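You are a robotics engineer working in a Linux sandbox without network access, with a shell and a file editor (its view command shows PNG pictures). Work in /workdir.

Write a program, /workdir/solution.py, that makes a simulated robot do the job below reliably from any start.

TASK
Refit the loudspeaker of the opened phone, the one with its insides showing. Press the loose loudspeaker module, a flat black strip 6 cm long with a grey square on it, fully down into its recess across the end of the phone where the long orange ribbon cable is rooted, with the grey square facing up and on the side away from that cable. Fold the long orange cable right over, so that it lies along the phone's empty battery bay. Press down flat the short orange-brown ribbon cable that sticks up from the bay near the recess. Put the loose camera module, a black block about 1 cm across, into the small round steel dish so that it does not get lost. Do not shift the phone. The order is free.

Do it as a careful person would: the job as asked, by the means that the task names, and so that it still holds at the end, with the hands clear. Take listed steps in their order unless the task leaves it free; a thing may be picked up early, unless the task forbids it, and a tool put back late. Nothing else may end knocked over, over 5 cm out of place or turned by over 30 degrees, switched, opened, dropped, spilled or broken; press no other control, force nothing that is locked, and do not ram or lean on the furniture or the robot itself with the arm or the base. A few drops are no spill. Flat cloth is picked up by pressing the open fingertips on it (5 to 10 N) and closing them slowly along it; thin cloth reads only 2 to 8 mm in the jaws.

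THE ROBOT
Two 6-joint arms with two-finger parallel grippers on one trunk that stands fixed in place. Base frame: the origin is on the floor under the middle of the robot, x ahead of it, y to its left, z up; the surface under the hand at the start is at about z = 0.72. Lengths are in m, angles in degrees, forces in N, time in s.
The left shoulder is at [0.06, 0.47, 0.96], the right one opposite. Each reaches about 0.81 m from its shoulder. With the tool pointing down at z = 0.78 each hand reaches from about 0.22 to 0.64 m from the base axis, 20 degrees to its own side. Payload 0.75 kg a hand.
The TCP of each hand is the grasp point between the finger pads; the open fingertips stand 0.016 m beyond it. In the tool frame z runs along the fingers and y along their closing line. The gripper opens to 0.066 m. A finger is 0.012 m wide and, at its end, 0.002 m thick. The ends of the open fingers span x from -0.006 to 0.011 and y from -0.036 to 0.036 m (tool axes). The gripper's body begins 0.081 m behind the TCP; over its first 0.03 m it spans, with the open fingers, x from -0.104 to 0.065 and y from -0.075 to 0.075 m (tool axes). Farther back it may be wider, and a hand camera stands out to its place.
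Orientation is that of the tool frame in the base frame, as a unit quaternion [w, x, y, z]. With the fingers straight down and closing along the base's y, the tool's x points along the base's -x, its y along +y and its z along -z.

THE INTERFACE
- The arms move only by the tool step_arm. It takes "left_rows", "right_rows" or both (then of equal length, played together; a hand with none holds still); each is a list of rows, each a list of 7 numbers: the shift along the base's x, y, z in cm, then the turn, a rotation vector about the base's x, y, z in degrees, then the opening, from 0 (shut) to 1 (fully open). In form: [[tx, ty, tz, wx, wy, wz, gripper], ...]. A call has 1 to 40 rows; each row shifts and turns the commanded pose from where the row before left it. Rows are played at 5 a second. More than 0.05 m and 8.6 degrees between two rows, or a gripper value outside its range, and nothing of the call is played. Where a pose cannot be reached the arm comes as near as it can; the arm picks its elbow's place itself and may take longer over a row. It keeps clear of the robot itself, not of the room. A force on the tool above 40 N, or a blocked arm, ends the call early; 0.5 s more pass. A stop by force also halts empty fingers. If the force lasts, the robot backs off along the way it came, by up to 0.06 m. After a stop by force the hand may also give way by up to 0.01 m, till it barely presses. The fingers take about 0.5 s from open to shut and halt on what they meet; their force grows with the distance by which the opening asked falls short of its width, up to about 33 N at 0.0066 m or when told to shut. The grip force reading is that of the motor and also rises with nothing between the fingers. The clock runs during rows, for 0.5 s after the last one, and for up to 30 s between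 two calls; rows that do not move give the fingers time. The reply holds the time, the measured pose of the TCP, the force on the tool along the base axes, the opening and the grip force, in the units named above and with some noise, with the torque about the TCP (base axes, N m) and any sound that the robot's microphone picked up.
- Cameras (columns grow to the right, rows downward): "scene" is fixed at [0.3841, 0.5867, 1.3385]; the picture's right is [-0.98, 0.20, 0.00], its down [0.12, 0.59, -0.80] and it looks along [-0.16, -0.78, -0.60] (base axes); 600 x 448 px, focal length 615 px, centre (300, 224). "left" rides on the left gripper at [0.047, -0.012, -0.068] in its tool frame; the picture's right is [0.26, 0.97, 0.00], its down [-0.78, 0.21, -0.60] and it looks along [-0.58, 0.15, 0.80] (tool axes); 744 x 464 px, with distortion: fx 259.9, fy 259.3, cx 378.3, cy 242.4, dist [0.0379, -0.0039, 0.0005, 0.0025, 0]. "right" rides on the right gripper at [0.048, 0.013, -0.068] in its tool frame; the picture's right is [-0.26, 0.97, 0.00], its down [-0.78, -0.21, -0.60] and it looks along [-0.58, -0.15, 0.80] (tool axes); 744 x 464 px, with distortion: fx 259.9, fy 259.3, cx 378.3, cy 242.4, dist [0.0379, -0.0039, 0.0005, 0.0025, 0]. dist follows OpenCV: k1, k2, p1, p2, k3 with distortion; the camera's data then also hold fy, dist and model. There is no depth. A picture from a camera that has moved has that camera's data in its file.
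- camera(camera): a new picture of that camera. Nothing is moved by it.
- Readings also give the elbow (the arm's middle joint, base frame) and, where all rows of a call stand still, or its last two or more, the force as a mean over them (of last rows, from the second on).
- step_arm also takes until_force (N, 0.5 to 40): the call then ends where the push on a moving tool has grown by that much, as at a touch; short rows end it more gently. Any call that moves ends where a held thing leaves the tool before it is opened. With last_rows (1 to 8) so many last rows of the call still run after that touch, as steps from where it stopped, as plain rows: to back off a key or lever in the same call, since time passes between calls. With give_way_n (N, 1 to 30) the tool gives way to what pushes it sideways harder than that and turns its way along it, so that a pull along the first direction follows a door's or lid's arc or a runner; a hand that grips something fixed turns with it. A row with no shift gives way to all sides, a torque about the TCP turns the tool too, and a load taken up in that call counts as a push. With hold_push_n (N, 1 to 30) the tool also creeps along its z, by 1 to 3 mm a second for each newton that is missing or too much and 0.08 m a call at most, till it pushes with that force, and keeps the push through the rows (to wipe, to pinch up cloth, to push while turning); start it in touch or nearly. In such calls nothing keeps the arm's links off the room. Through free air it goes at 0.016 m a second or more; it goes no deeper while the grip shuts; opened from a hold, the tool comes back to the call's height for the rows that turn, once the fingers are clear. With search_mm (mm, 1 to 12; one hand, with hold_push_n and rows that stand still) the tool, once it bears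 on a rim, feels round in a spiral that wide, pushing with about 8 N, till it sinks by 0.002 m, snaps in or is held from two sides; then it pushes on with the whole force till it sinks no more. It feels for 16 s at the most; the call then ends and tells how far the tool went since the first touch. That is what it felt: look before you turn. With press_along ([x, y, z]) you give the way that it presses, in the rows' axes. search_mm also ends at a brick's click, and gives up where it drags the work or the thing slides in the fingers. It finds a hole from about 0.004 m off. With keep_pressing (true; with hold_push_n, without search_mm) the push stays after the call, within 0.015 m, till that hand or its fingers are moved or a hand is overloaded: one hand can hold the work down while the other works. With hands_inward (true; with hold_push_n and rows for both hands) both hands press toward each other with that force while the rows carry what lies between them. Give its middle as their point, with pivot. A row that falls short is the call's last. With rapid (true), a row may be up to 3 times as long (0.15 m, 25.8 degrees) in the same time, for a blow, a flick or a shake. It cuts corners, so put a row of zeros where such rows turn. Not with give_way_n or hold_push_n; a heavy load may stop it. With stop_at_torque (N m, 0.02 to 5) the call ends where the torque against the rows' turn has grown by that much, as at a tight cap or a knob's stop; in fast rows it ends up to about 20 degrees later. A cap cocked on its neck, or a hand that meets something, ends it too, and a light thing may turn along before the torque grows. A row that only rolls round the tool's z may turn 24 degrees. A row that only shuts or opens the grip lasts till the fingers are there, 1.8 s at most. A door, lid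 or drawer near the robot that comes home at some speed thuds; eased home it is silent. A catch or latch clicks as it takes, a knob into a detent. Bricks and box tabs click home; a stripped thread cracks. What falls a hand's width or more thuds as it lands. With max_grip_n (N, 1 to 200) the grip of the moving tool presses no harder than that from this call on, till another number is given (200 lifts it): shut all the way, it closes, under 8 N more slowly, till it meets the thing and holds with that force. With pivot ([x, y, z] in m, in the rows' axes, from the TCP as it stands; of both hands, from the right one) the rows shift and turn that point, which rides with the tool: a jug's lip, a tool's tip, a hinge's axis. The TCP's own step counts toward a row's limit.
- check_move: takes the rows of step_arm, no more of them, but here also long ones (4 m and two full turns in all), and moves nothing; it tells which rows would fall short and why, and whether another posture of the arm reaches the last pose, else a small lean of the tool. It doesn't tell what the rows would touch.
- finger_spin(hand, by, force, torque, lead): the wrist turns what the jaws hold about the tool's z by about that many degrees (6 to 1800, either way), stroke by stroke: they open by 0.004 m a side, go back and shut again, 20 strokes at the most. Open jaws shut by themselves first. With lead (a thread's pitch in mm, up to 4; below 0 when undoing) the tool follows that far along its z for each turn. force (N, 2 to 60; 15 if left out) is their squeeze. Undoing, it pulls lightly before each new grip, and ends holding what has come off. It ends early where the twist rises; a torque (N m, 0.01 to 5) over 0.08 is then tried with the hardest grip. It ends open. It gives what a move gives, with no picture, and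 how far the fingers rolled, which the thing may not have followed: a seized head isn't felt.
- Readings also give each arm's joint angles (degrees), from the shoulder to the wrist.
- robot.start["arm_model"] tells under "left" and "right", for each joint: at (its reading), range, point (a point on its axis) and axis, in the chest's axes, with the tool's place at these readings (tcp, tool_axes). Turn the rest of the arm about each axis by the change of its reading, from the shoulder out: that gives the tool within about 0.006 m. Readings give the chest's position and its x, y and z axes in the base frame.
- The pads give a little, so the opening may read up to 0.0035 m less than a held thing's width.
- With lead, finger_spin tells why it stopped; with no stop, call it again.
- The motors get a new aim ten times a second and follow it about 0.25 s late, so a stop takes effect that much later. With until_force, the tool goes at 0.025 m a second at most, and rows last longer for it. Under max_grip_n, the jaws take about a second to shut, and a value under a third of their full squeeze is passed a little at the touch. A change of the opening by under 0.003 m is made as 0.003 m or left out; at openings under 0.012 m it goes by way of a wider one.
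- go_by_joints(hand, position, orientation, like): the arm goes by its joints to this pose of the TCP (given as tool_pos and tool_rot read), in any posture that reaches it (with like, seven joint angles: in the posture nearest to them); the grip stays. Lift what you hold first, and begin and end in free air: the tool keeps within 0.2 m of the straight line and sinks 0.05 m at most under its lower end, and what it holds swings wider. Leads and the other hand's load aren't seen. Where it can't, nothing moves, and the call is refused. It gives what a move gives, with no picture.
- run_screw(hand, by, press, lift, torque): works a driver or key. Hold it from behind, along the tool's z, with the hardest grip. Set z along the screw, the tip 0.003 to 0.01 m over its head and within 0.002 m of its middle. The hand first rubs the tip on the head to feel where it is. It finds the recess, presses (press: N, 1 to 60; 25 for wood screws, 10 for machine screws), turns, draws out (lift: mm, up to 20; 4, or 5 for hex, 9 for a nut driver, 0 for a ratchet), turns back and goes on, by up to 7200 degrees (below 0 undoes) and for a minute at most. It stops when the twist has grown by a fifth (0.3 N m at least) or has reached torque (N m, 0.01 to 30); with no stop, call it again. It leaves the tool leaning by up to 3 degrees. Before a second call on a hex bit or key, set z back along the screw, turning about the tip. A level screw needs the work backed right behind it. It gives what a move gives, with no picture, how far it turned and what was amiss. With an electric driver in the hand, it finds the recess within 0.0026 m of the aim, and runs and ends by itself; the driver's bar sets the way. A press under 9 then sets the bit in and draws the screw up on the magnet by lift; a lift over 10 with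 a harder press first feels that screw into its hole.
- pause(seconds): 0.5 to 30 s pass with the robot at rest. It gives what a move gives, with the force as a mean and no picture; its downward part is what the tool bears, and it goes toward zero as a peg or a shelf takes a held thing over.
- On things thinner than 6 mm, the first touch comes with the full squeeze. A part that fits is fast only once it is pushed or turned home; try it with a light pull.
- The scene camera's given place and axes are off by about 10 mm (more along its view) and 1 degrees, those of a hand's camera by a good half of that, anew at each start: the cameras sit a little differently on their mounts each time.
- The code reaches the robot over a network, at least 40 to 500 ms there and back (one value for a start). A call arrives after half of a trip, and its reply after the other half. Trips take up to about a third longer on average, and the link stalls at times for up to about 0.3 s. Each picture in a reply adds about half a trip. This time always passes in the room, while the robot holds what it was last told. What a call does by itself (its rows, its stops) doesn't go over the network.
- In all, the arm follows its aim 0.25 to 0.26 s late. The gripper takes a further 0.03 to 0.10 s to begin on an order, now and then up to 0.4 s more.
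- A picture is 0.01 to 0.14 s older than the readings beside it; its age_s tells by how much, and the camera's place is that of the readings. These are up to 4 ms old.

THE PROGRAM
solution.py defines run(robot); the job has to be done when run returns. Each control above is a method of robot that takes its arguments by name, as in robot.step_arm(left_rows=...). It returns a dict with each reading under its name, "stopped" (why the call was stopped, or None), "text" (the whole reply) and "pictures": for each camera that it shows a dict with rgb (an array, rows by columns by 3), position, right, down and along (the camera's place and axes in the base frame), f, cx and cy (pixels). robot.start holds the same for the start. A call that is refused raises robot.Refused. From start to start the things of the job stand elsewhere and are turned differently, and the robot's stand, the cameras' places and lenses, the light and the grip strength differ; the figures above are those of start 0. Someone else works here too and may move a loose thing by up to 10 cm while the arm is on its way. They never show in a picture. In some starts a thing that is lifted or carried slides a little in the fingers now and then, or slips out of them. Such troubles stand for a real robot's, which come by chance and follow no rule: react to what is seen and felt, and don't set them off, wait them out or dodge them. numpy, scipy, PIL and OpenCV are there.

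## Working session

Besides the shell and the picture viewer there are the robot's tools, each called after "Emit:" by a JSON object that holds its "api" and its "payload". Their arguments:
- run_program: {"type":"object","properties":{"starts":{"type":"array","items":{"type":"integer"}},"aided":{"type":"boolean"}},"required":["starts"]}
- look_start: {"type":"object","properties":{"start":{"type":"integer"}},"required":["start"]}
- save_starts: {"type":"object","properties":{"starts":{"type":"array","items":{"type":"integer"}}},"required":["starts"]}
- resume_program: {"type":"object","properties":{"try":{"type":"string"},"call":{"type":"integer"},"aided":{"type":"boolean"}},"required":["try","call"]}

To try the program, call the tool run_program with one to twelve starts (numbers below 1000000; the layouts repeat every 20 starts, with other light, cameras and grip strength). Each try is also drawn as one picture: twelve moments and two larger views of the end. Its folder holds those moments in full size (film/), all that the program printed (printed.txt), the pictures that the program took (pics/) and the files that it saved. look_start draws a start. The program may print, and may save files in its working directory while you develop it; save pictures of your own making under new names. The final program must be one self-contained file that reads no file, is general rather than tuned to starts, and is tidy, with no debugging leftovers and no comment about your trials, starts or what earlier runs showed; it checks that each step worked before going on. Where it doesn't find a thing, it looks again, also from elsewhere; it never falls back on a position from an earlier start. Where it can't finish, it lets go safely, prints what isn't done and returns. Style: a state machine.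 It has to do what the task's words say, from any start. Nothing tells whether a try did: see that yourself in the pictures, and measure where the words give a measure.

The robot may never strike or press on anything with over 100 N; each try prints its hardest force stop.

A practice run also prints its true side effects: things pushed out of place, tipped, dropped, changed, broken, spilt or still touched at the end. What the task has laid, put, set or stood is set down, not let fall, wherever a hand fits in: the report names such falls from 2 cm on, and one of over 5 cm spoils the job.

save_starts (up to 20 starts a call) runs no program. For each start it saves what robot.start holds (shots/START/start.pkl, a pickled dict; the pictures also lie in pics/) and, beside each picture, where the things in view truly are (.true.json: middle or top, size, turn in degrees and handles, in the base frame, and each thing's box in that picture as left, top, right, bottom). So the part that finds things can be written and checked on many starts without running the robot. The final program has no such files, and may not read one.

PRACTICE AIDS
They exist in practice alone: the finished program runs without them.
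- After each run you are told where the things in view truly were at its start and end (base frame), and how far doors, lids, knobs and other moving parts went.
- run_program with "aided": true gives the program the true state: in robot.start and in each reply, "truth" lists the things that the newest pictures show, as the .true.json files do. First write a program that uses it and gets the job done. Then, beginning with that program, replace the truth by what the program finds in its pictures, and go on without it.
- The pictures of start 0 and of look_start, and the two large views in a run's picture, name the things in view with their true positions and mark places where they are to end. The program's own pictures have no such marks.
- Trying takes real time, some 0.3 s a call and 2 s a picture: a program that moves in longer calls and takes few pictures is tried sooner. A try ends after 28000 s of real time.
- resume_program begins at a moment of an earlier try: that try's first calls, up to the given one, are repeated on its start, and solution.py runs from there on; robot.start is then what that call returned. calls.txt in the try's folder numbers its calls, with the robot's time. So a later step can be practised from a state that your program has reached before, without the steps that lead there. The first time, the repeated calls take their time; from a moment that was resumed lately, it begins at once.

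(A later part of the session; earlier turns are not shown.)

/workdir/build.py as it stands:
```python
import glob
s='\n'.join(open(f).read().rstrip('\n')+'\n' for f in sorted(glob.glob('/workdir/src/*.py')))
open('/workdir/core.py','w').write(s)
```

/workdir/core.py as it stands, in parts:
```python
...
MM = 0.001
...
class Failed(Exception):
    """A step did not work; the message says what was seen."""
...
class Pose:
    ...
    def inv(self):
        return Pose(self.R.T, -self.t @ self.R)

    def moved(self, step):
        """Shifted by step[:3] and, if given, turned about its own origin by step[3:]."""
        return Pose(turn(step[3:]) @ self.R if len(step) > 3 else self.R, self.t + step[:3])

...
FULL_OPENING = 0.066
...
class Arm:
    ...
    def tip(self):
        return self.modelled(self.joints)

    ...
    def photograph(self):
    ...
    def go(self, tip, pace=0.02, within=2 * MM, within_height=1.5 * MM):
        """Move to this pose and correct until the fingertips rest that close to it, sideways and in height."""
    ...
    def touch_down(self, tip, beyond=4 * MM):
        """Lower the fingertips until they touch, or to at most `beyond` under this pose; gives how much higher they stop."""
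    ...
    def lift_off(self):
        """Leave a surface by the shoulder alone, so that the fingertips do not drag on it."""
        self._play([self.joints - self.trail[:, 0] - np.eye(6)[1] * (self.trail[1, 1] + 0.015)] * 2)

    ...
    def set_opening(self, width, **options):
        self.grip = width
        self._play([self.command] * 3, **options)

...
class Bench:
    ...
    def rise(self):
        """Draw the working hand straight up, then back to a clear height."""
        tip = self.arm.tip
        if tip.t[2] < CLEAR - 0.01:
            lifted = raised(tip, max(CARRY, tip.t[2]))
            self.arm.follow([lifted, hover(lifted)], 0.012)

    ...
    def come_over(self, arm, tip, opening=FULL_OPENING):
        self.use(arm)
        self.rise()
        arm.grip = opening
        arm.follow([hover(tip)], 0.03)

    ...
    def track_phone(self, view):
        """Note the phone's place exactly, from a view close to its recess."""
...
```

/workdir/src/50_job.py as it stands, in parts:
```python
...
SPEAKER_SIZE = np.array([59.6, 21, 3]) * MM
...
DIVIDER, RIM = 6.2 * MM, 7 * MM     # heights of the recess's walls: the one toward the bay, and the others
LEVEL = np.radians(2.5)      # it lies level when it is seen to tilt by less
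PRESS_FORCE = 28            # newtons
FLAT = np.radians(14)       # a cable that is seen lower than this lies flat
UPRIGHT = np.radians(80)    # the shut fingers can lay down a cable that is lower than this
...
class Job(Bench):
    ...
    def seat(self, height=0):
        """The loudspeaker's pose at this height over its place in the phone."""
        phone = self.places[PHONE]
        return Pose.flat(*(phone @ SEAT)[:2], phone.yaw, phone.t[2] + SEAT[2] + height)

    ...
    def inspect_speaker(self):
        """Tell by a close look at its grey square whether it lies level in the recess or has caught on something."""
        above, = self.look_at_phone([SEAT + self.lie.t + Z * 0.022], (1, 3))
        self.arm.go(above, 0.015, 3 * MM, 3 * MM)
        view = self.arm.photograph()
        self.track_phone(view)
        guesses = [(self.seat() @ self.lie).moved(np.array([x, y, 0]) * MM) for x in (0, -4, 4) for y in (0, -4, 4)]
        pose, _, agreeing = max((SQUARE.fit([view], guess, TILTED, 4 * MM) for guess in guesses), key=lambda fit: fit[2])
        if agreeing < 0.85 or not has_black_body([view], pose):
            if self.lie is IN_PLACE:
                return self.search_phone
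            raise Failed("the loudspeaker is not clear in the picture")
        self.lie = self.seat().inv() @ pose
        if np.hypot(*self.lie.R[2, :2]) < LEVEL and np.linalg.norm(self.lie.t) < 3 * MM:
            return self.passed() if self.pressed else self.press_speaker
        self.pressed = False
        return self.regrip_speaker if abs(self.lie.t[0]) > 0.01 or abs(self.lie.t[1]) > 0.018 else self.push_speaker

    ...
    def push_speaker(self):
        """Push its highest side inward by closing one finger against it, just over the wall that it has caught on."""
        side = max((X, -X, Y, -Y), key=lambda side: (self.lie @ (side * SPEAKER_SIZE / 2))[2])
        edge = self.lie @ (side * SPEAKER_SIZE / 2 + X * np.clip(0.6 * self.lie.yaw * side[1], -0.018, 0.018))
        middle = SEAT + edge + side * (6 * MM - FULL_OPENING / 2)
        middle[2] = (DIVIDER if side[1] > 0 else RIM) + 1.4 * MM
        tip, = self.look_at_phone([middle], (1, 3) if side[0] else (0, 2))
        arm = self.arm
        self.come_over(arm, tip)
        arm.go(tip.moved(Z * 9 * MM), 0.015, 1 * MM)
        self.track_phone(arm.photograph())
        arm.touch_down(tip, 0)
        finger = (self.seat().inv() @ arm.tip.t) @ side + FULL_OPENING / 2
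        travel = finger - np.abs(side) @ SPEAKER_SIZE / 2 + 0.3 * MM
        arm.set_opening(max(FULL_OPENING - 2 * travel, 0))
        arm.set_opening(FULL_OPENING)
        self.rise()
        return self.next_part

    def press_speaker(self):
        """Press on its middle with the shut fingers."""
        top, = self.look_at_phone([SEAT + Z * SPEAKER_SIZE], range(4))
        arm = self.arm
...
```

```bash
cd /workdir; cat src/25_things.py; cat exp.py devrun.py solution.py xs.sh; cat sm.py
```

```text
# ---------------------------------------------------------------- things

# How far a fit may shift and turn a thing that...
LYING = [4 * MM, 4 * MM, 0.2 * MM, 0.001, 0.001, 0.15]          # lies on the table
TILTED = [3 * MM, 3 * MM, 2 * MM, 0.1, 0.1, 0.05]               # may have caught on something
NEAR = [2 * MM, 2 * MM, 0.4 * MM, 0.0015, 0.0015, 0.02]         # is known closely
HELD = [1.5 * MM, 1.5 * MM, 1.5 * MM, 0.04, 0.04, 0.04]         # has just been gripped
SLID = [0.005 * MM, 1.5 * MM, 1.5 * MM, 0.05, 0.0001, 0.0001]   # may have slid in the grip


def box(x0, x1, y0, y1):
    return [(x0, y0), (x1, y0), (x1, y1), (x0, y1)]


class Shape(Edges):
    """A thing's look: anticlockwise outlines in mm, each with its height and +1 if it is bright inside, -1 if dark.

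    The thing's frame has its origin on the surface that it lies on.
    """

    def __init__(self, name, outlines, cell, turns, contrast, tan=0.0, solid=False, slack=0.4 * MM, least=1.1,
                 lying=LYING):
        self.name, self.cell, self.turns, self.contrast, self.tan = name, cell, turns, contrast, tan
        self.outlines, self.slack, self.least, self.lying, lines = outlines, slack, least, lying, []
        for corners, height, inside in outlines:
            corners = np.array([(x, y, height) for x, y in corners]) * MM
            lines += [(a, b, inside * np.cross(Z, b - a)) for a, b in zip(corners, np.roll(corners, -1, 0))]
        super().__init__(lines, cell)
        self.tops, self.middle, self.height = self.points.copy(), self.points.mean(0), np.median(self.points[:, 2])
        self.walls = np.zeros(len(self.points), bool)
        self.walls[:len(Edges(lines[:len(outlines[0][0])], cell).points)] = solid

    def image(self, view):
        """Brightness, mixed with how much the colour is that of the table."""
        return self.tan * view.tan + (1 - self.tan) * np.minimum(view.grey / view.table_level, 1.1)

    def slopes(self, view, grid):
        """Rise of the image along the grid's axes, capped at the thing's contrast, and where the view tells it."""
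        image = blurred(self.image(view), max(0.5 * grid.cell / view.cell, 0.3))
        image, clear = view.from_above(grid, image, view.clear)
        slope = np.nan_to_num(np.stack(np.gradient(blurred(image, 0.8)))) * 4 / self.contrast
        weight = cv2.erode((np.nan_to_num(clear) > 0.99).astype(np.float32), disc(5)) * view.detail(grid.points())
        return slope / np.maximum(np.hypot(*slope), 1) * weight, weight

    def search(self, views, centre, span, count=4):
        """The likeliest level poses at the centre's height and within `span` of it, each with its score."""
        grid = Grid(Pose(t=centre + Z * self.height), span[0], span[1], self.cell)
        slope, weight = map(sum, zip(*(self.slopes(view, grid) for view in views)))
        slope = (slope / (weight + 0.05 * min(weight.max(), 4) + 1e-9)).astype(np.float32)
        half = int(np.hypot(*self.tops[:, :2].T).max() / self.cell) + 2
        best, best_yaw = np.zeros_like(weight), np.zeros_like(weight)
        for yaw in np.arange(self.turns) * 2 * np.pi / self.turns:
            R = turn(Z * yaw)
            cells = tuple(np.round(self.tops @ R.T / self.cell).astype(int).T[:2] + half)
            score = 0
            for part, rise in zip(slope, (self.brighter @ R.T).T):
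                kernel = np.zeros((2 * half + 1,) * 2, np.float32)
                np.add.at(kernel, cells, rise / len(rise))
                score = score + cv2.filter2D(part, -1, kernel, borderType=cv2.BORDER_CONSTANT)
            best_yaw[score > best] = yaw
            best = np.maximum(best, score)
        poses = []
        while len(poses) < count and best.max() > 0.2:
            cell = np.unravel_index(best.argmax(), best.shape)
            poses.append((Pose.flat(*grid.at(cell)[:2], best_yaw[cell], centre[2]), best.max()))
            cv2.circle(best, (int(cell[1]), int(cell[0])), max(half // 3, 5), 0, -1)
        return poses

    def trace(self, view, pose, reach):
        """Find the edges within `reach` of this pose; gives a function for their misfit in pixels, the misfit
        that still counts as a fit for each of them, and the share of all edges that is in view."""
        camera = pose.inv() @ view.pose
        self.points = self.tops.copy()
        self.points[self.walls & (((camera.t - self.tops) * self.brighter).sum(1) > 0), 2] = 0
        scale = view.focal[0] / np.linalg.norm(camera.t)
        misfit, found, visible = self.find(view, self.image(view), camera, round(np.clip(reach * scale, 2, 9)),
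                                           0.2 * self.contrast, view.clear)
        return lambda pose: misfit(pose.inv() @ view.pose), np.full(found.sum(), max(0.9, self.slack * scale)), visible.mean()

    def fit(self, views, guess, spread, reach=2 * MM):
        """Refine a pose on these views; gives it with the shares of the edges that are in view and that fit.

        `spread` tells how far it may shift along and turn about the thing's own axes.
        """
        def misfit(step):
            return np.concatenate([part(guess @ Pose().moved(step)) for part in parts])

        step = np.zeros(6)
        for share in (1, 0.5, 0):
            parts, slack, visible = zip(*(self.trace(view, guess @ Pose().moved(step), share * reach) for view in views))
            slack = np.concatenate(slack)
            if len(slack) < 8:
                return guess, np.mean(visible), 0.0
            step = solve(misfit, step, 3 * np.array(spread), 0.4)
        return guess @ Pose().moved(step), np.mean(visible), (np.abs(misfit(step)) < slack).sum() / (sum(visible) * len(self.tops))

    def locate(self, views, centre, span):
        """The thing's pose as these views show it, or None."""
        best, best_merit = None, self.least
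        for guess, score in self.search(views, np.array(centre), span):
            near = sorted(views, key=lambda view: -view.detail(guess.t))
            fits = [fit for fit in (self.fit([view], guess, self.lying) for view in near) if fit[1] > 0.55][:3]
            if fits and score + np.median([fit[2] for fit in fits]) > best_merit:
                best, best_merit = max(fits, key=lambda fit: fit[2])[0], score + np.median([fit[2] for fit in fits])
        return best


# The phone's frame is that of the seated loudspeaker: x runs from its grey square to the long cable, y along the phone.
PHONE = Shape("phone", [
    (box(-7.5, -1.5, 14.9, 20.9), 1.5, -1),     # printed code and dark strips in the battery bay
    (box(9.7, 16.2, 22.8, 81.4), 1.5, -1),
    (box(-20.8, -14.8, 83.7, 94.8), 1.5, -1),
    (box(20.2, 25.6, 22.6, 34.6), 1.5, -1),
    (box(20.5, 25.6, 68.7, 86.3), 1.5, -1),
    (box(-12.9, -6.2, 102.1, 120.9), 5.1, 1),   # shields on the main board
    (box(-3.3, 9.9, 107.2, 121.3), 5.1, 1),
    (box(-2.5, 5.1, 99.3, 105.6), 4.8, 1),
    (box(11.9, 24.5, 101.2, 122.9), 4.9, 1),
    (box(-29.6, -13.5, 115.6, 121.8), 5.1, 1),
], cell=2 * MM, turns=120, contrast=0.35)
PHONE_CLOSE = Shape("phone", PHONE.outlines, cell=1 * MM, turns=1, contrast=0.35)
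SCREW_POSTS = np.array([(-27, -8.3, 2), (-0.8, 6.8, 2), (14.2, 6.9, 2), (18.3, -5.5, 2)]) * MM    # brass, in the recess
SPEAKER_OUTLINE = [(-29.8, -7.5), (-26.5, -10.5), (19.8, -10.5), (21.3, -8.1), (27.8, -8), (29.5, -5.6), (29.8, 3.9),
                   (21.3, 10.5), (-29.8, 10.5)]
GREY_SQUARE = [(-24, -8.6), (-7.9, -8.6), (-5.4, -6), (-5.4, 6.5), (-24, 6.5)]
SPEAKER_BODY = np.array([(x, y, 3) for x in range(0, 25, 3) for y in (-6, -3, 0, 3)]) * MM
SPEAKER = Shape("loudspeaker", [(SPEAKER_OUTLINE, 2.8, -1), (GREY_SQUARE, 3.2, 1)],
                cell=1.5 * MM, turns=72, contrast=0.35, solid=True)
SQUARE = Shape("grey square", [(GREY_SQUARE, 3.2, 1)], cell=0.8 * MM, turns=1, contrast=0.2)
MODULE_OUTLINE = [(3.9, -3.9), (3.9, 3.9), (-3.8, 3.9), (-3.8, 2.5), (-7.5, 4.3), (-7.3, 0.3), (-3.9, -2.7), (-3.9, -3.9)]
MODULE = Shape("camera module", [(MODULE_OUTLINE, 3.3, -1)], cell=1 * MM, turns=24, contrast=0.9, tan=0.5, solid=True, least=0.95)
DISH = Shape("dish", [([(35 * np.cos(a), 35 * np.sin(a)) for a in np.arange(36) * np.pi / 18], 16.0, -1)],
             cell=2 * MM, turns=1, contrast=0.6, tan=1.0, slack=1.2 * MM, lying=LYING[:5] + [0.001])
DISH_FLOOR, DISH_FLOOR_RADIUS = 1.5 * MM, 21 * MM


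def has_black_body(views, speaker):
    """Whether the views show black where a loudspeaker with this pose has its body."""
    dark = []
    for view in views:
        pixels = view.project(speaker @ np.vstack([SQUARE.middle, SPEAKER_BODY]))
        light, clear = sample(view.light, pixels), sample(view.clear, pixels) > 0.99
        dark += list(light[1:][clear[1:] & clear[0]] < 0.7 * light[0])
    return len(dark) > 10 and np.mean(dark) > 0.85


def dark_spot_in_dish(view, dish):
    """The area of the largest small dark spot on the dish's floor."""
    grid = Grid(dish.moved(Z * (DISH_FLOOR + 2 * MM)), 0.035, 0.035, 0.5 * MM)
    grey, clear = np.nan_to_num(view.from_above(grid, blurred(view.grey, 0.8), view.clear))
    floor = np.linalg.norm((grid.points() - dish.t)[..., :2], axis=-1) < DISH_FLOOR_RADIUS
    dark = (grey < 0.7 * cv2.morphologyEx(grey, cv2.MORPH_CLOSE, disc(29))) & floor & (clear > 0.99)
    stats = cv2.connectedComponentsWithStats(cv2.morphologyEx(dark.astype(np.uint8), cv2.MORPH_OPEN, disc(7)))[2]
    return stats[1:, cv2.CC_STAT_AREA].max(initial=0) * grid.cell ** 2


class Cable:
    """A ribbon hinged on the phone. Its angle counts from lying flat along the bay."""

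    def __init__(self, name, root, hinge_yaw, skew, length, width):
        self.name, self.skew, self.length, self.width = name, skew, length, width
        self.hinge = Pose(turn(Z * hinge_yaw), np.array(root) * MM)

    def point(self, distance, angle):
        """A point of the ribbon's middle line, in the phone's frame."""
        return self.hinge @ np.multiply.outer(distance, (self.skew, np.cos(angle), np.sin(angle)))

    def angle(self, views, phone):
        """The angle at which the ribbon's outer part best covers the orange in these views, and how well it does.

        A view counts only where it shows the ribbon's face.
        """
        angles, distances = np.radians(np.arange(-4, 160)), np.linspace(0.45, 0.9, 12) * self.length
        line = np.array([self.point(distances, angle) for angle in angles])
        across = np.array([-0.8, -0.3, 0, 0.3, 0.8])[:, None, None, None] * self.width * self.hinge.R[:, 0]
        score, weight = 0, 0.3
        for view in views:
            pixels = view.project(phone @ (line + across))
            sideways = unit(np.gradient(pixels[2], axis=1))[..., ::-1] * (1, -1)
            face = np.clip(np.abs(((pixels[3] - pixels[1]) * sideways).sum(-1)) / 3 - 0.3, 0, 1)
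            face *= (sample(view.clear, pixels) > 0.99).all(0)
            orange = np.clip(np.nan_to_num(sample(view.red, pixels)) / 0.25, 0, 1)
            score += (face * (orange[1:4].mean(0) - orange[[0, 4]].mean(0) / 2)).mean(1)
            weight += face.mean(1)
        return angles[(score / weight).argmax()], (score / weight).max()


LONG_CABLE = Cable("long cable", (28.8, 12, 7), np.radians(9.5), 0.15, 88 * MM, 8 * MM)
SHORT_CABLE = Cable("short cable", (-22, 13, 3), 0, 0, 36 * MM, 10 * MM)
"""dev only: drop experiments with the loudspeaker"""
import devrun,core
from core import *
r1=devrun.r1
def truth(R):
    T={}
    for _,_,r in R.log:
        for t in r.get('truth') or []: T[t['name']]=t
    s,p=T['old loudspeaker module'],T['phone speaker seat']
    d=(np.array(s['centre'])-p['top'])@turn(Z*np.radians(p['yaw']+90))
    return f"TRUE {r1(d)} yaw {s['yaw']-p['yaw']} tilt {s.get('tilt')} seat {p['top']} {p['yaw']}"
def drops(run,cases,finish=True):
    def body(R):
        J=devrun.resumed(R,run); J.part=J.check_speaker
        J.find(PHONE); J.places[SPEAKER]=SPEAKER.locate(J.views,BENCH,BENCH_SPAN)
        state=J.pick_speaker; todo=list(cases)
        J.done=set(J.parts)-{J.check_speaker}
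        for _ in range(12+6*len(cases)):
            try:
                if state==J.insert_speaker and todo:
                    dx,dy,dyaw,h=todo.pop(0); a=J.arm; print('## DROP',dx,dy,dyaw,h)
                    v=a.photograph(); held=a.tip.inv()@SPEAKER.fit([v],a.tip@J.held,HELD)[0]
                    a.go(J.seat(0.023)@Pose.flat(dx*MM,dy*MM,np.radians(dyaw),0)@held.inv(),0.012,2*MM)
                    if h<20:
                        J.track_phone(a.photograph()); a.go(J.seat(h*MM)@Pose.flat(dx*MM,dy*MM,np.radians(dyaw),0)@held.inv(),0.005,0.4*MM,2*MM)
                    J.release(); state=J.check_speaker
                name=state.__name__; state=state()
                if name in('search_phone','inspect_speaker'): print('## ->',state.__name__,r1(J.lie.t),np.degrees(turn_vector(J.lie.R)).round(1),truth(R))
                if name in('push_speaker','regrip_speaker','press_speaker'): print('## after',name,truth(R))
                if state==J.press_speaker and not finish: break
            except J.troubles as t:
                print('## TROUBLE',state.__name__,t); state=J.recover
            if J.check_speaker in J.done or state==J.finish: break
        J.use(None)
    return body
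"""dev only: runs core with logging; optional replay of a recorded prefix"""
import sys,time,pickle,traceback,functools
import numpy as np, core
from core import *
from dev import Rec
r1=lambda a:np.round(np.asarray(a)*1000,1)
def wrap(cls,name,after):
    f=getattr(cls,name)
    @functools.wraps(f)
    def g(s,*a,**k):
        r=f(s,*a,**k); after(s,r,*a,**k); return r
    setattr(cls,name,g)
def instrument(R):
    P=lambda *a: print(f'[{len(R.log)}]',*a)
    for n in [n for n,f in vars(Job).items() if callable(f) and n.startswith(('check_','pick_','lay_l','lay_s','raise_','drop_module','insert_','press_','recover','survey','finish','inspect_','push','regrip','search_'))]:
        def mk(n,f):
            @functools.wraps(f)
            def g(s,*a):
                P('==',n,'t=%.0f'%(s.arm or s.arms[0]).reply['time_s']); return f(s,*a)
            return g
        setattr(Job,n,mk(n,getattr(Job,n)))
    wrap(Bench,'spot',lambda s,r,sh:P('  spot',sh.name,r1(s.places[sh].t),np.degrees(s.places[sh].yaw).round(1)))
    wrap(Bench,'track_phone',lambda s,r,v:P('  phone',r1(s.places[PHONE].t),np.degrees(s.places[PHONE].yaw).round(1)))
    wrap(Bench,'choose',lambda s,r,*a,**k:P('  plan',r and (r[0].side,[(round(np.degrees(p.yaw)),round(np.degrees(np.arcsin(p.R[2,0])))) for p in r[1][:2]])))
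    wrap(Bench,'pick',lambda s,r,sh,arm,g:P('  picked',r1(arm.opening)))
    wrap(Arm,'touch_down',lambda s,r,t,*a:P('  touch',r1(s.tip.t-t.t),s.force))
    wrap(Arm,'press',lambda s,r,f:P('  press',r1(s.tip.t),s.force))
    f=core.dark_spot_in_dish
    def ds(v,d): r=f(v,d); P('  dark spot',round(r*1e6)); return r
    core.dark_spot_in_dish=ds
    wrap(Cable,'angle',lambda s,r,*a:P('  angle',s.name,np.degrees(r[0]).round(),round(r[1],2)))
    def fit(s,r,v,guess,spread,*a):
        if spread is HELD or spread is SLID or (s is SPEAKER and spread is TILTED and not a) or (s is SQUARE and (len(v)>1 or r[2]>0.85)):
            d=guess.inv()@r[0]; P('  fit',s.name,r1(d.t),np.degrees(turn_vector(d.R)).round(1),round(r[1],2),round(r[2],2))
    wrap(Shape,'fit',fit)
    wrap(Shape,'locate',lambda s,r,v,*a:P('  locate',s.name,len(v),r and (r1(r.t),np.degrees(r.yaw).round())))
    wrap(Job,'recess_is_empty',lambda s,r:P('  empty',r))
    wrap(Job,'inspect_speaker',lambda s,r:P('  LIE',r1(s.lie.t),np.degrees(turn_vector(s.lie.R)).round(1)))
    wrap(Bench,'cluttered',lambda s,r,p:np.ndim(r) or P('  clutter',round(r,2)))
    wrap(Bench,'release',lambda s,r:P('  released'))
class Prefix:
    """replays the first n calls of a recorded run, then goes live"""
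    def __init__(s,robot,run,n):
        d=pickle.load(open(f'/workdir/runs/{run}/rec.pkl','rb')); s._r=robot; s.start=d['start']; s.rec=d['log'][:n]; s.n=0; s.Refused=robot.Refused
    def __getattr__(s,name):
        def call(**kw):
            if s.n<len(s.rec):
                assert s.rec[s.n][0]==name,f'replay diverges at {s.n+1}'
                s.n+=1; return s.rec[s.n-1][2]
            return getattr(s._r,name)(**kw)
        return call
def main(robot,prefix=None,body=None):
    R=Rec(Prefix(robot,*prefix) if prefix else robot); instrument(R)
    out=sys.stdout; sys.stdout=open('log.txt','w',buffering=1)
    try: (body or core.run)(R)
    except BaseException: traceback.print_exc(file=sys.stdout); raise
    finally:
        R.save(); sys.stdout.close(); sys.stdout=out
def resumed(R,run):
    """a Job at the moment of a resumed try, calibrated from the cache (call cache.ld(run) once before)"""
    now=R.start; R.start=pickle.load(open(f'/workdir/runs/{run}/rec.pkl','rb'))['start']
    J=Job(R); cal=pickle.load(open(f'/workdir/cache/{run}.pkl','rb'))
    for a in J.arms:
        Rm,t,o=cal[a.side]; a.mount=Pose(Rm,t); a.offsets=o; a._take(now); a.command=a.joints.copy(); a.grip=a.opening
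    J.arm=min(J.arms,key=lambda a:abs(a.tip.t[1])); arm=J.arm
    J.use(None)
    for a in J.arms: a.park()
    J.done={J.survey}
    return J
import sys; sys.path.insert(0,'/workdir')
import devrun,exp
def run(robot):
    q=open('/workdir/queue.txt').read().split('\n'); open('/workdir/queue.txt','w').write('\n'.join(q[1:]))
    devrun.main(robot,body=exp.drops(*eval(q[0])))
for r in "$@"; do for d in runs/${r}_*; do echo "=== $d"; grep -v "^   \[call" $d/log.txt | sed -n '/## DROP/,$p' | grep -E "##|touch|Error" | sed -E 's/ +/ /g; s/_speaker//g' | cut -c1-150; done; done
"""summary of dev runs: sm.py RUNPREFIX"""
import sys,glob,re,pickle
for d in sorted(glob.glob('runs/'+sys.argv[1]+'*'),key=lambda s:int(s.split('start')[1])):
    L=open(d+'/log.txt').read().split('\n'); T={}; first={}
    out=[]
    for l in L:
        if ' truth]' in l:
            for k,v in re.findall(r'(\w+)=(\([^)]*\)|[-\d.]+)',l): T[k]=v; first.setdefault(k,v)
        m=re.match(r'\[(\d+)\] == (\w+)',l)
        if m and not m[2].startswith('check') and m[2] not in('survey','finish'): out.append(m[2].replace('_speaker','S').replace('_module','M').replace('_cable',''))
        elif 'angle' in l: out.append(l.split()[2][0]+':'+'/'.join(l.split()[-2:]).replace('.0/','/'))
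        elif 'dark spot' in l: out.append('dish:'+l.split()[-1])
        elif 'LIE' in l: out.append(re.sub(r'\s+',' ',l.split('LIE')[1]))
        elif l=='All done.': out.append('DONE')
        elif l and l[0] not in '[ ' : out.append('\n    !'+l[:150]+'\n   ')
        elif l.startswith('   [call') and ' truth]' not in l and 'stops so far' not in l and 'stopped in row' not in l: out.append('\n    ?'+l[3:170]+'\n   ')
    print(d[5:],' '.join(out).rstrip()); print('    calls',len(pickle.load(open(d+'/rec.pkl','rb'))['log']))
```

```bash
cd /workdir; cp -r src src_old_ctx5; python3 - <<'E'
p='src/50_job.py'; s=open(p).read()
s=s.replace('''        self.come_over(arm, tip)
        arm.go(tip.moved(Z * 9 * MM), 0.015, 1 * MM)
        self.track_phone(arm.photograph())
        arm.touch_down(tip, 0)
        finger = (self.seat().inv() @ arm.tip.t) @ side + FULL_OPENING / 2
        travel = finger - np.abs(side) @ SPEAKER_SIZE / 2 + 0.3 * MM
        arm.set_opening(max(FULL_OPENING - 2 * travel, 0))
        arm.set_opening(FULL_OPENING)
        self.rise()
        return self.next_part
''','''        self.come_over(arm, tip)
        for _ in range(4):
            arm.go(tip.moved(Z * 9 * MM), 0.015, 1 * MM)
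            self.track_phone(arm.photograph())
            if abs(arm.touch_down(tip, 0)) < 0.6 * MM:      # any lower, and the finger would push the phone
                finger = (self.seat().inv() @ arm.tip.t) @ side + FULL_OPENING / 2
                travel = finger - np.abs(side) @ SPEAKER_SIZE / 2 + 1 * MM
                arm.set_opening(max(FULL_OPENING - 2 * travel, 0))
                arm.set_opening(FULL_OPENING)
                self.rise()
                return self.next_part
            arm.lift_off()
        raise Failed("the finger does not come to rest at the height of the loudspeaker's edge")
''')
s=s.replace('''np.hypot(*self.lie.R[2, :2]) < LEVEL and np.linalg.norm(self.lie.t) < 3 * MM:''','''np.hypot(*self.lie.R[2, :2]) < LEVEL and (np.abs(self.lie.t) < PLAY).all():''')
s=s.replace('''LEVEL = np.radians(2.5)      # it lies level when it is seen to tilt by less
''','''LEVEL = np.radians(2.5)     # it lies level when it is seen to tilt by less
PLAY = np.array([6, 3, 2.5]) * MM   # how far from its place it may be seen to lie within those walls
''')
open(p,'w').write(s)
E
python3 build.py; cat > queue.txt <<'E'
'023_start43',[(0,-2.5,0,9)],False
'023_start51',[(0,0,5,9)],False
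'023_start42',[(3,3,0,9)],False
'023_start43',[(8,2,0,9)],False
E
```

```text
(no output)
```

Emit:
{"api": "resume_program", "payload": {"try": "023_start43", "call": 104, "aided": true}}

```text
start 43: the program ran to its end; ended at 535 s after 136 calls; force stops 0; side effects: none; picture: runs/033_start43/film.png
truly, at the start (base frame, m): old loudspeaker module middle [0.487, -0.05, 0.722], turned -90.0 degrees; phone speaker seat top [0.342, -0.128, 0.722], turned -92.0 degrees; wide orange flat cable middle [0.375, -0.125, 0.742], turned to 60.0 degrees (shut 0.0, open 180.0); short brown flat cable middle [0.321, -0.102, 0.738], turned to 52.0 degrees (shut 0.0, open 100.0); front camera module middle [0.532, -0.003, 0.722], turned -30.0 degrees; steel screw dish middle [0.523, -0.245, 0.728], turned -177.0 degrees; wide cable plug middle [0.389, -0.162, 0.791], turned to -11.0 degrees (shut -25.0, open 1.0); wide cable middle middle [0.382, -0.142, 0.768], turned to -7.1 degrees (shut -25.0, open 1.0); old phone battery pull tab middle [0.436, -0.244, 0.722], turned to -9.0 degrees (shut -9.0, open 180.0); old phone battery middle [0.408, -0.216, 0.722], turned -136.0 degrees; old phone battery lead middle [0.43, -0.165, 0.723], turned to -0.1 degrees (shut -10.0, open 170.0); perforated tweezer leaf middle [0.341, 0.107, 0.726], turned to 1.7 degrees (shut 0.0, open 2.0); fine tweezers middle [0.343, 0.075, 0.724], turned 1.0 degrees; fine tweezer leaf middle [0.335, 0.068, 0.724], turned to 8.2 degrees (shut 0.0, open 8.0); precision screwdriver middle [0.389, 0.094, 0.726], turned -37.0 degrees; perforated tweezers middle [0.333, 0.112, 0.723], turned 147.0 degrees
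truly, at the end (base frame, m): old loudspeaker module middle [0.342, -0.13, 0.727], turned -91.0 degrees; phone speaker seat top [0.342, -0.128, 0.722], turned -92.0 degrees; wide orange flat cable middle [0.371, -0.099, 0.727], turned to 180.0 degrees (shut 0.0, open 180.0); short brown flat cable middle [0.321, -0.094, 0.723], turned to -0.0 degrees (shut 0.0, open 100.0); front camera module middle [0.523, -0.243, 0.726], turned -32.0 degrees; steel screw dish middle [0.523, -0.245, 0.728], turned -177.0 degrees; old blue toothbrush middle [0.347, 0.204, 0.727], turned -90.0 degrees; stickers box middle [0.523, 0.242, 0.754], turned -45.0 degrees; old phone battery pull tab middle [0.436, -0.244, 0.722], turned to -9.0 degrees (shut -9.0, open 180.0); brackets drawer middle [0.549, -0.433, 0.788], slid to 0.0 (shut 0.0, open 0.105); amber heat tape roll middle [0.483, 0.208, 0.74], turned -90.0 degrees; old phone battery middle [0.408, -0.216, 0.722], turned -136.0 degrees; clear parts tub middle [0.51, 0.198, 0.75], turned -46.0 degrees; blue solder wick spool middle [0.524, 0.242, 0.73], turned -90.0 degrees; wipes box middle [0.552, 0.205, 0.761], turned -47.0 degrees; solder paste box middle [0.478, 0.163, 0.738], turned -115.0 degrees
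truly, parts that move: wide orange flat cable turns from 0 (shut) to 180 (open) degrees: 60 at the start, 60 to 180 on the way, 180 at the end; short brown flat cable turns from 0 (shut) to 100 (open) degrees: 52 at the start, -0 to 52 on the way, -0 at the end; wide cable plug turns from -25 (shut) to 1 (open) degrees: -11 at the start, -11 to -3.3 on the way, -3.3 at the end; wide cable middle turns from -25 (shut) to 1 (open) degrees: -7.1 at the start, -7.1 to 1 on the way, 1 at the end; old phone battery pull tab turns from -9 (shut) to 180 (open) degrees: -9 at the start, -9 to -9 on the way, -9 at the end; old phone battery lead turns from -10 (shut) to 170 (open) degrees: -0.1 at the start, -0.1 to -0.1 on the way, -0.1 at the end; perforated tweezer leaf turns from 0 (shut) to 2 (open) degrees: 1.7 at the start, 1.7 to 1.7 on the way, 1.7 at the end; fine tweezer leaf turns from 0 (shut) to 8 (open) degrees: 8.2 at the start, 8.2 to 8.2 on the way, 8.2 at the end
```

Emit:
{"api": "resume_program", "payload": {"try": "023_start51", "call": 114, "aided": true}}

```text
start 51: the program ran to its end; ended at 429 s after 100 calls; force stops 0; side effects: none; picture: runs/034_start51/film.png
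truly, at the start (base frame, m): old loudspeaker module middle [0.487, 0.0, 0.722], turned -90.0 degrees; phone speaker seat top [0.342, -0.078, 0.722], turned -92.0 degrees; wide orange flat cable middle [0.375, -0.075, 0.742], turned to 60.0 degrees (shut 0.0, open 180.0); short brown flat cable middle [0.321, -0.052, 0.738], turned to 52.0 degrees (shut 0.0, open 100.0); front camera module middle [0.473, 0.073, 0.722], turned 47.0 degrees; steel screw dish middle [0.589, -0.099, 0.728], turned 161.0 degrees; wide cable plug middle [0.389, -0.111, 0.791], turned to -11.0 degrees (shut -25.0, open 1.0); ports drawer middle [0.549, -0.383, 0.839], slid to 0.0 (shut 0.0, open 0.105); wide cable middle middle [0.382, -0.092, 0.768], turned to -7.1 degrees (shut -25.0, open 1.0); old phone battery pull tab middle [0.436, -0.194, 0.722], turned to -9.0 degrees (shut -9.0, open 180.0); fine tweezer leaf middle [0.335, 0.118, 0.724], turned to 8.2 degrees (shut 0.0, open 8.0); fine tweezers middle [0.343, 0.125, 0.724], turned 1.0 degrees; old phone battery middle [0.408, -0.166, 0.722], turned -136.0 degrees; perforated tweezer leaf middle [0.341, 0.157, 0.726], turned to 1.7 degrees (shut 0.0, open 2.0); precision screwdriver middle [0.388, 0.144, 0.726], turned -37.0 degrees; perforated tweezers middle [0.333, 0.162, 0.723], turned 147.0 degrees
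truly, at the end (base frame, m): old loudspeaker module middle [0.342, -0.074, 0.724], turned -92.0 degrees; phone speaker seat top [0.342, -0.074, 0.722], turned -92.0 degrees; wide orange flat cable middle [0.371, -0.045, 0.727], turned to 180.0 degrees (shut 0.0, open 180.0); short brown flat cable middle [0.321, -0.04, 0.723], turned to -0.0 degrees (shut 0.0, open 100.0); front camera module middle [0.588, -0.101, 0.726], turned 59.0 degrees; steel screw dish middle [0.589, -0.099, 0.728], turned 161.0 degrees; ports drawer middle [0.549, -0.383, 0.839], slid to 0.0 (shut 0.0, open 0.105); old blue toothbrush middle [0.347, 0.254, 0.727], turned -90.0 degrees; brackets drawer middle [0.549, -0.383, 0.788], slid to 0.0 (shut 0.0, open 0.105); stickers box middle [0.523, 0.293, 0.754], turned -45.0 degrees; small parts cabinet middle [0.545, -0.47, 0.798], turned 90.0 degrees; black pry card middle [0.439, 0.233, 0.72], turned -90.0 degrees; clear parts tub middle [0.51, 0.248, 0.75], turned -46.0 degrees; wipes box middle [0.552, 0.255, 0.761], turned -47.0 degrees; ribbed pry tool middle [0.351, 0.185, 0.724], turned 171.0 degrees; blue flux box middle [0.511, 0.194, 0.75], turned -46.0 degrees
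truly, parts that move: wide orange flat cable turns from 0 (shut) to 180 (open) degrees: 60 at the start, 60 to 180 on the way, 180 at the end; short brown flat cable turns from 0 (shut) to 100 (open) degrees: 52 at the start, -0 to 52 on the way, -0 at the end; wide cable plug turns from -25 (shut) to 1 (open) degrees: -11 at the start, -11 to -3.3 on the way, -3.3 at the end; ports drawer slides from 0 (shut) to 105 (open) mm: 0 at the start, 0 to 0 on the way, 0 at the end; wide cable middle turns from -25 (shut) to 1 (open) degrees: -7.1 at the start, -7.1 to 1 on the way, 1 at the end; old phone battery pull tab turns from -9 (shut) to 180 (open) degrees: -9 at the start, -9 to -9 on the way, -9 at the end; fine tweezer leaf turns from 0 (shut) to 8 (open) degrees: 8.2 at the start, 8.2 to 8.2 on the way, 8.2 at the end; perforated tweezer leaf turns from 0 (shut) to 2 (open) degrees: 1.7 at the start, 1.7 to 1.7 on the way, 1.7 at the end
```

Emit:
{"api": "resume_program", "payload": {"try": "023_start42", "call": 140, "aided": true}}

```text
start 42: the program ran to its end; ended at 513 s after 99 calls; force stops 0; side effects: none; picture: runs/035_start42/film.png
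truly, at the start (base frame, m): old loudspeaker module middle [0.537, 0.1, 0.722], turned -90.0 degrees; phone speaker seat top [0.392, 0.022, 0.722], turned -92.0 degrees; wide orange flat cable middle [0.425, 0.025, 0.742], turned to 60.0 degrees (shut 0.0, open 180.0); short brown flat cable middle [0.371, 0.048, 0.738], turned to 52.0 degrees (shut 0.0, open 100.0); front camera module middle [0.556, 0.137, 0.722], turned 135.0 degrees; steel screw dish middle [0.544, -0.03, 0.728], turned 0.0 degrees; wide cable plug middle [0.439, -0.011, 0.791], turned to -11.0 degrees (shut -25.0, open 1.0); wide cable middle middle [0.432, 0.008, 0.768], turned to -7.1 degrees (shut -25.0, open 1.0); old phone battery middle [0.458, -0.066, 0.722], turned -136.0 degrees; old phone battery pull tab middle [0.486, -0.094, 0.722], turned to -9.0 degrees (shut -9.0, open 180.0); fine tweezers middle [0.393, 0.225, 0.724], turned 1.0 degrees; fine tweezer leaf middle [0.385, 0.218, 0.724], turned to 8.2 degrees (shut 0.0, open 8.0); perforated tweezer leaf middle [0.391, 0.257, 0.726], turned to 1.7 degrees (shut 0.0, open 2.0); perforated tweezers middle [0.383, 0.262, 0.723], turned 147.0 degrees; old phone battery lead middle [0.48, -0.015, 0.723], turned to -0.1 degrees (shut -10.0, open 170.0); ribbed pry tool middle [0.401, 0.285, 0.724], turned 171.0 degrees
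truly, at the end (base frame, m): old loudspeaker module middle [0.396, 0.022, 0.724], turned -92.0 degrees; phone speaker seat top [0.392, 0.022, 0.722], turned -92.0 degrees; wide orange flat cable middle [0.421, 0.051, 0.727], turned to 180.0 degrees (shut 0.0, open 180.0); short brown flat cable middle [0.371, 0.056, 0.723], turned to -0.0 degrees (shut 0.0, open 100.0); front camera module middle [0.544, -0.031, 0.726], turned 120.0 degrees; steel screw dish middle [0.545, -0.031, 0.728], turned 0.0 degrees; old blue toothbrush middle [0.397, 0.354, 0.727], turned -90.0 degrees; ribbed pry tool middle [0.401, 0.285, 0.724], turned 171.0 degrees; perforated tweezer leaf middle [0.391, 0.257, 0.726], turned to 1.7 degrees (shut 0.0, open 2.0); perforated tweezers middle [0.383, 0.262, 0.723], turned 147.0 degrees; small parts cabinet middle [0.595, -0.37, 0.798], turned 90.0 degrees; fine tweezers middle [0.393, 0.225, 0.724], turned 1.0 degrees; navy tin lid middle [0.499, 0.333, 0.736], turned -90.0 degrees; fine tweezer leaf middle [0.385, 0.218, 0.724], turned to 8.2 degrees (shut 0.0, open 8.0); precision screwdriver middle [0.438, 0.244, 0.726], turned -37.0 degrees; sim eject pin middle [0.467, 0.256, 0.72], turned -90.0 degrees
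truly, parts that move: wide orange flat cable turns from 0 (shut) to 180 (open) degrees: 60 at the start, 60 to 180 on the way, 180 at the end; short brown flat cable turns from 0 (shut) to 100 (open) degrees: 52 at the start, -0 to 52 on the way, -0 at the end; wide cable plug turns from -25 (shut) to 1 (open) degrees: -11 at the start, -11 to -3.3 on the way, -3.3 at the end; wide cable middle turns from -25 (shut) to 1 (open) degrees: -7.1 at the start, -7.1 to 1 on the way, 0.9 at the end; old phone battery pull tab turns from -9 (shut) to 180 (open) degrees: -9 at the start, -9 to -9 on the way, -9 at the end; fine tweezer leaf turns from 0 (shut) to 8 (open) degrees: 8.2 at the start, 8.2 to 8.2 on the way, 8.2 at the end; perforated tweezer leaf turns from 0 (shut) to 2 (open) degrees: 1.7 at the start, 1.7 to 1.7 on the way, 1.7 at the end; old phone battery lead turns from -10 (shut) to 170 (open) degrees: -0.1 at the start, -0.1 to -0.1 on the way, -0.1 at the end
```

Emit:
{"api": "resume_program", "payload": {"try": "023_start43", "call": 104, "aided": true}}

```text
start 43: the program ran to its end; ended at 451 s after 104 calls; force stops 0; side effects: none; picture: runs/036_start43/film.png
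truly, at the start (base frame, m): old loudspeaker module middle [0.487, -0.05, 0.722], turned -90.0 degrees; phone speaker seat top [0.342, -0.128, 0.722], turned -92.0 degrees; wide orange flat cable middle [0.375, -0.125, 0.742], turned to 60.0 degrees (shut 0.0, open 180.0); short brown flat cable middle [0.321, -0.102, 0.738], turned to 52.0 degrees (shut 0.0, open 100.0); front camera module middle [0.532, -0.003, 0.722], turned -30.0 degrees; steel screw dish middle [0.523, -0.245, 0.728], turned -177.0 degrees; wide cable plug middle [0.389, -0.162, 0.791], turned to -11.0 degrees (shut -25.0, open 1.0); wide cable middle middle [0.382, -0.142, 0.768], turned to -7.1 degrees (shut -25.0, open 1.0); old phone battery pull tab middle [0.436, -0.244, 0.722], turned to -9.0 degrees (shut -9.0, open 180.0); old phone battery middle [0.408, -0.216, 0.722], turned -136.0 degrees; old phone battery lead middle [0.43, -0.165, 0.723], turned to -0.1 degrees (shut -10.0, open 170.0); perforated tweezer leaf middle [0.341, 0.107, 0.726], turned to 1.7 degrees (shut 0.0, open 2.0); fine tweezers middle [0.343, 0.075, 0.724], turned 1.0 degrees; fine tweezer leaf middle [0.335, 0.068, 0.724], turned to 8.2 degrees (shut 0.0, open 8.0); precision screwdriver middle [0.389, 0.094, 0.726], turned -37.0 degrees; perforated tweezers middle [0.333, 0.112, 0.723], turned 147.0 degrees
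truly, at the end (base frame, m): old loudspeaker module middle [0.346, -0.129, 0.724], turned -92.0 degrees; phone speaker seat top [0.342, -0.128, 0.722], turned -92.0 degrees; wide orange flat cable middle [0.371, -0.099, 0.727], turned to 180.0 degrees (shut 0.0, open 180.0); short brown flat cable middle [0.321, -0.094, 0.723], turned to -0.0 degrees (shut 0.0, open 100.0); front camera module middle [0.523, -0.243, 0.726], turned -32.0 degrees; steel screw dish middle [0.523, -0.245, 0.728], turned -177.0 degrees; old blue toothbrush middle [0.347, 0.204, 0.727], turned -90.0 degrees; old phone battery pull tab middle [0.436, -0.244, 0.722], turned to -9.0 degrees (shut -9.0, open 180.0); brackets drawer middle [0.549, -0.433, 0.788], slid to 0.0 (shut 0.0, open 0.105); stickers box middle [0.523, 0.242, 0.754], turned -45.0 degrees; old phone battery middle [0.408, -0.216, 0.722], turned -136.0 degrees; amber heat tape roll middle [0.483, 0.208, 0.74], turned -90.0 degrees; clear parts tub middle [0.51, 0.198, 0.75], turned -46.0 degrees; blue solder wick spool middle [0.524, 0.242, 0.73], turned -90.0 degrees; wipes box middle [0.552, 0.205, 0.761], turned -47.0 degrees; solder paste box middle [0.478, 0.163, 0.738], turned -115.0 degrees
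truly, parts that move: wide orange flat cable turns from 0 (shut) to 180 (open) degrees: 60 at the start, 60 to 180 on the way, 180 at the end; short brown flat cable turns from 0 (shut) to 100 (open) degrees: 52 at the start, -0 to 52 on the way, -0 at the end; wide cable plug turns from -25 (shut) to 1 (open) degrees: -11 at the start, -11 to -3.3 on the way, -3.3 at the end; wide cable middle turns from -25 (shut) to 1 (open) degrees: -7.1 at the start, -7.1 to 1 on the way, 1 at the end; old phone battery pull tab turns from -9 (shut) to 180 (open) degrees: -9 at the start, -9 to -9 on the way, -9 at the end; old phone battery lead turns from -10 (shut) to 170 (open) degrees: -0.1 at the start, -0.1 to -0.1 on the way, -0.1 at the end; perforated tweezer leaf turns from 0 (shut) to 2 (open) degrees: 1.7 at the start, 1.7 to 1.7 on the way, 1.7 at the end; fine tweezer leaf turns from 0 (shut) to 8 (open) degrees: 8.2 at the start, 8.2 to 8.2 on the way, 8.2 at the end
```

```bash
cd /workdir; bash xs.sh 033 034 035 036
```

```text
=== runs/033_start43
## DROP 0 -2.5 0 9
## -> pick [0. 0. 0.] [0. 0. 0.] TRUE [ 0.1 -2. 5. ] yaw 1.0 tilt 15 seat [0.342, -0.128, 0.722] -92.0
## TROUBLE pick the loudspeaker is not to be seen
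## -> pick [0. 0. 0.] [0. 0. 0.] TRUE [ 0.1 -2. 5. ] yaw 1.0 tilt 15 seat [0.342, -0.128, 0.722] -92.0
## TROUBLE pick the loudspeaker is not to be seen
## -> pick [0. 0. 0.] [0. 0. 0.] TRUE [ 0.1 -2. 5. ] yaw 1.0 tilt 15 seat [0.342, -0.128, 0.722] -92.0
## TROUBLE pick the loudspeaker is not to be seen
## -> pick [0. 0. 0.] [0. 0. 0.] TRUE [ 0.1 -2. 5. ] yaw 1.0 tilt 15 seat [0.342, -0.128, 0.722] -92.0
=== runs/034_start51
## DROP 0 0 5 9
## -> push [-0.3 0. 3.8] [-4.7 1.1 4.5] TRUE [0. 0. 6.] yaw 5.0 tilt 4 seat [0.342, -0.078, 0.722] -92.0
[89] touch [-0.5 -1.3 -0.6] [-3.4 -5.9 3.9]
## after push TRUE [0. 0. 2.] yaw 0.0 tilt 0 seat [0.342, -0.074, 0.722] -92.0
## -> press [-0.1 0.5 0.3] [ 0.3 0.5 -0.3] TRUE [0. 0. 2.] yaw 0.0 tilt 0 seat [0.342, -0.074, 0.722] -92.0
=== runs/035_start42
## DROP 3 3 0 9
## -> push [3. 3. 3.1] [11.7 0.9 -0.7] TRUE [3.9 2.1 4. ] yaw 0.0 tilt 13 seat [0.392, 0.022, 0.722] -92.0
[71] touch [-1.9 0.7 -0.7] [-11.7 16.7 4.4]
[78] touch [-1.8 1.2 -1.5] [-9.4 14.6 4.5]
[88] touch [-0.7 1. 0. ] [-2. 3.6 5.4]
## after push TRUE [4. 0.1 2. ] yaw 0.0 tilt 0 seat [0.392, 0.022, 0.722] -92.0
## -> press [3.2 0.9 1.3] [-1.4 -0.3 0.2] TRUE [4. 0.1 2. ] yaw 0.0 tilt 0 seat [0.392, 0.022, 0.722] -92.0
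=== runs/036_start43
## DROP 8 2 0 9
## -> push [7.4 2. 2.7] [10.9 -3.1 -0. ] TRUE [8. 1.3 6. ] yaw 1.0 tilt 12 seat [0.342, -0.128, 0.722] -92.0
[61] touch [-2.8 -1. 0.3] [1.3 0.8 4.2]
## after push TRUE [ 8. -0.7 4. ] yaw 0.0 tilt 3 seat [0.342, -0.128, 0.722] -92.0
## -> push [ 7.4 -0.9 1.2] [ 0. -3.4 -0.1] TRUE [ 8. -0.7 4. ] yaw 0.0 tilt 3 seat [0.342, -0.128, 0.722] -92.0
[82] touch [-2.1 -3.4 -0.8] [-6.7 -5.3 4.1]
[93] touch [-0.9 -0.9 0.4] [-0.8 0.2 4.7]
## after push TRUE [ 4. -0.9 2. ] yaw 0.0 tilt 0 seat [0.342, -0.128, 0.722] -92.0
## -> press [ 3.8 -0.7 -0.4] [ 0.1 -0.3 -0.3] TRUE [ 4. -0.9 2. ] yaw 0.0 tilt 0 seat [0.342, -0.128, 0.722] -92.0
```

```bash
cd /workdir; grep -v "^   \[call" runs/033_start43/log.txt | sed -n '/## DROP/,$p' | head -50 | cut -c1-170; ls runs/033_start43 runs/033_start43/pics | head -40; cat mont.py
```

```text
## DROP 0 -2.5 0 9
[26]   fit loudspeaker [-0.1  1.1 -0.1] [-0.5 -0.1 -0. ] 0.88 1.0
[32]   phone [ 346.4 -122.9  720.1] -1.4
[41]   released
[41] == check_speaker t=311
[41]   plan ('right', [(-1, 5)])
[43]   spot phone [ 346.8 -123.9  719.2] -1.4
[43]   empty True
[43] == search_phone t=320
[43]   plan ('right', [(-1, 5)])
[45]   plan ('right', [(-1, 5)])
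[47]   plan ('right', [(-1, 5)])
[49]   plan ('right', [(-1, 5)])
[51]   fit grey square [-0.6 -2.  -3.2] [-3.2  7.7 -0.7] 1.0 0.56
[51]   fit grey square [-0.1 -0.  -0.4] [ 0.4  1.1 -0.1] 1.0 0.57
[51]   fit grey square [ 2.2 -3.   2. ] [-14.6   0.5  -6. ] 1.0 1.0
[51]   fit grey square [-0. -0. -0.] [-0.1 -0.   0. ] 1.0 1.0
[51]   fit grey square [-1.9 -6.2 -1.5] [ -0.6  13.6 -11.1] 1.0 0.62
[51]   fit grey square [-0.  0. -0.] [ 0.9 -0.1 -0. ] 1.0 0.61
[51]   fit grey square [-2.1  3.6  2.2] [-0.5 -7.3  7.1] 0.78 0.66
[51]   fit grey square [0.  0.1 0. ] [ 0.1 -0.1  0.2] 0.78 0.65
[51]   fit grey square [0.7 0.8 0. ] [-3.2 -4.7 -1.7] 1.0 0.44
[51]   fit grey square [-0.  -0.1  0.5] [-0.4 -3.  -0.2] 1.0 0.43
[51]   fit grey square [0.1 0.5 3.8] [ 11.2 -11.6  -4.5] 0.78 0.65
[51]   fit grey square [ 0.1 -0.2  0.3] [ 0.8 -0.4 -0.6] 0.78 0.64
[51]   fit grey square [ 0.1 -3.1  2.4] [-29.3 -13.6  -9.9] 1.0 0.48
[51]   fit grey square [ 0.2 -0.2  0.2] [-1.1 -1.8 -2. ] 1.0 0.51
[51]   fit grey square [-0.8  3.5  3.1] [ 1.7 -8.1  5.8] 0.86 0.56
[51]   fit grey square [0.1 1.1 3.3] [-1.6 -8.   2.1] 0.86 0.58
## -> pick_speaker [0. 0. 0.] [0. 0. 0.] TRUE [ 0.1 -2.   5. ] yaw 1.0 tilt 15 seat [0.342, -0.128, 0.722] -92.0
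[51] == pick_speaker t=329
[57]   locate loudspeaker 3 None
[65]   locate loudspeaker 6 None
## TROUBLE pick_speaker the loudspeaker is not to be seen
[65] == recover t=365
[68] == check_speaker t=377
[68]   plan ('right', [(-1, 5)])
[71]   spot phone [ 346.4 -123.8  719.2] -1.4
[71]   empty True
[71] == search_phone t=385
[71]   plan ('right', [(-1, 5)])
[73]   plan ('right', [(-1, 5)])
[75]   plan ('right', [(-1, 5)])
[77]   plan ('right', [(-1, 5)])
[79]   fit grey square [-0.7 -1.5 -3.5] [-1.2  8.7 -1.2] 1.0 0.55
[79]   fit grey square [-0.2 -0.  -0.9] [ 1.9  1.8 -0.4] 1.0 0.55
[79]   fit grey square [-1.9 -6.8 -0.8] [ -8.3  13.3 -10.3] 1.0 0.61
[79]   fit grey square [-0.   0.2 -0.5] [10.5  0.8  0.1] 1.0 0.62
[79]   fit grey square [ 1.1 -2.9  2. ] [-14.6   0.6  -6. ] 1.0 1.0
[79]   fit grey square [-0.   0.  -0.1] [-0.2  0.2  0.1] 1.0 1.0
runs/033_start43:
calls.txt
film
film.png
log.txt
pics
printed.txt
rec.pkl
solution.py

runs/033_start43/pics:
130_right.json
130_right.png
138_left.json
138_left.png
141_left.json
141_left.png
143_left.json
143_left.png
148_right.json
148_right.png
150_right.json
150_right.png
160_right.json
160_right.png
167_right.json
167_right.png
179_right.json
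179_right.png
181_right.json
181_right.png
183_right.json
183_right.png
185_right.json
185_right.png
187_right.json
187_right.png
189_right.json
189_right.png
191_right.json
import sys,cv2,numpy as np
def mont(ims,cols,out,labels=None):
    h=max(i.shape[0] for i in ims); w=max(i.shape[1] for i in ims)
    rows=(len(ims)+cols-1)//cols
    M=np.zeros((rows*h,cols*w,3),np.uint8)
    for k,i in enumerate(ims):
        if i.ndim==2: i=cv2.cvtColor(i,cv2.COLOR_GRAY2BGR)
        i=np.ascontiguousarray(i)
        if labels: cv2.putText(i,str(labels[k]),(4,16),0,0.5,(0,255,255),1)
        M[k//cols*h:k//cols*h+i.shape[0],k%cols*w:k%cols*w+i.shape[1]]=i
    cv2.imwrite(out,M)
if __name__=='__main__':
    cols=int(sys.argv[1]); fs=sys.argv[2:]
    mont([cv2.imread(f) for f in fs],cols,'/workdir/v/m.png',[f.split('/')[-1] for f in fs])
```

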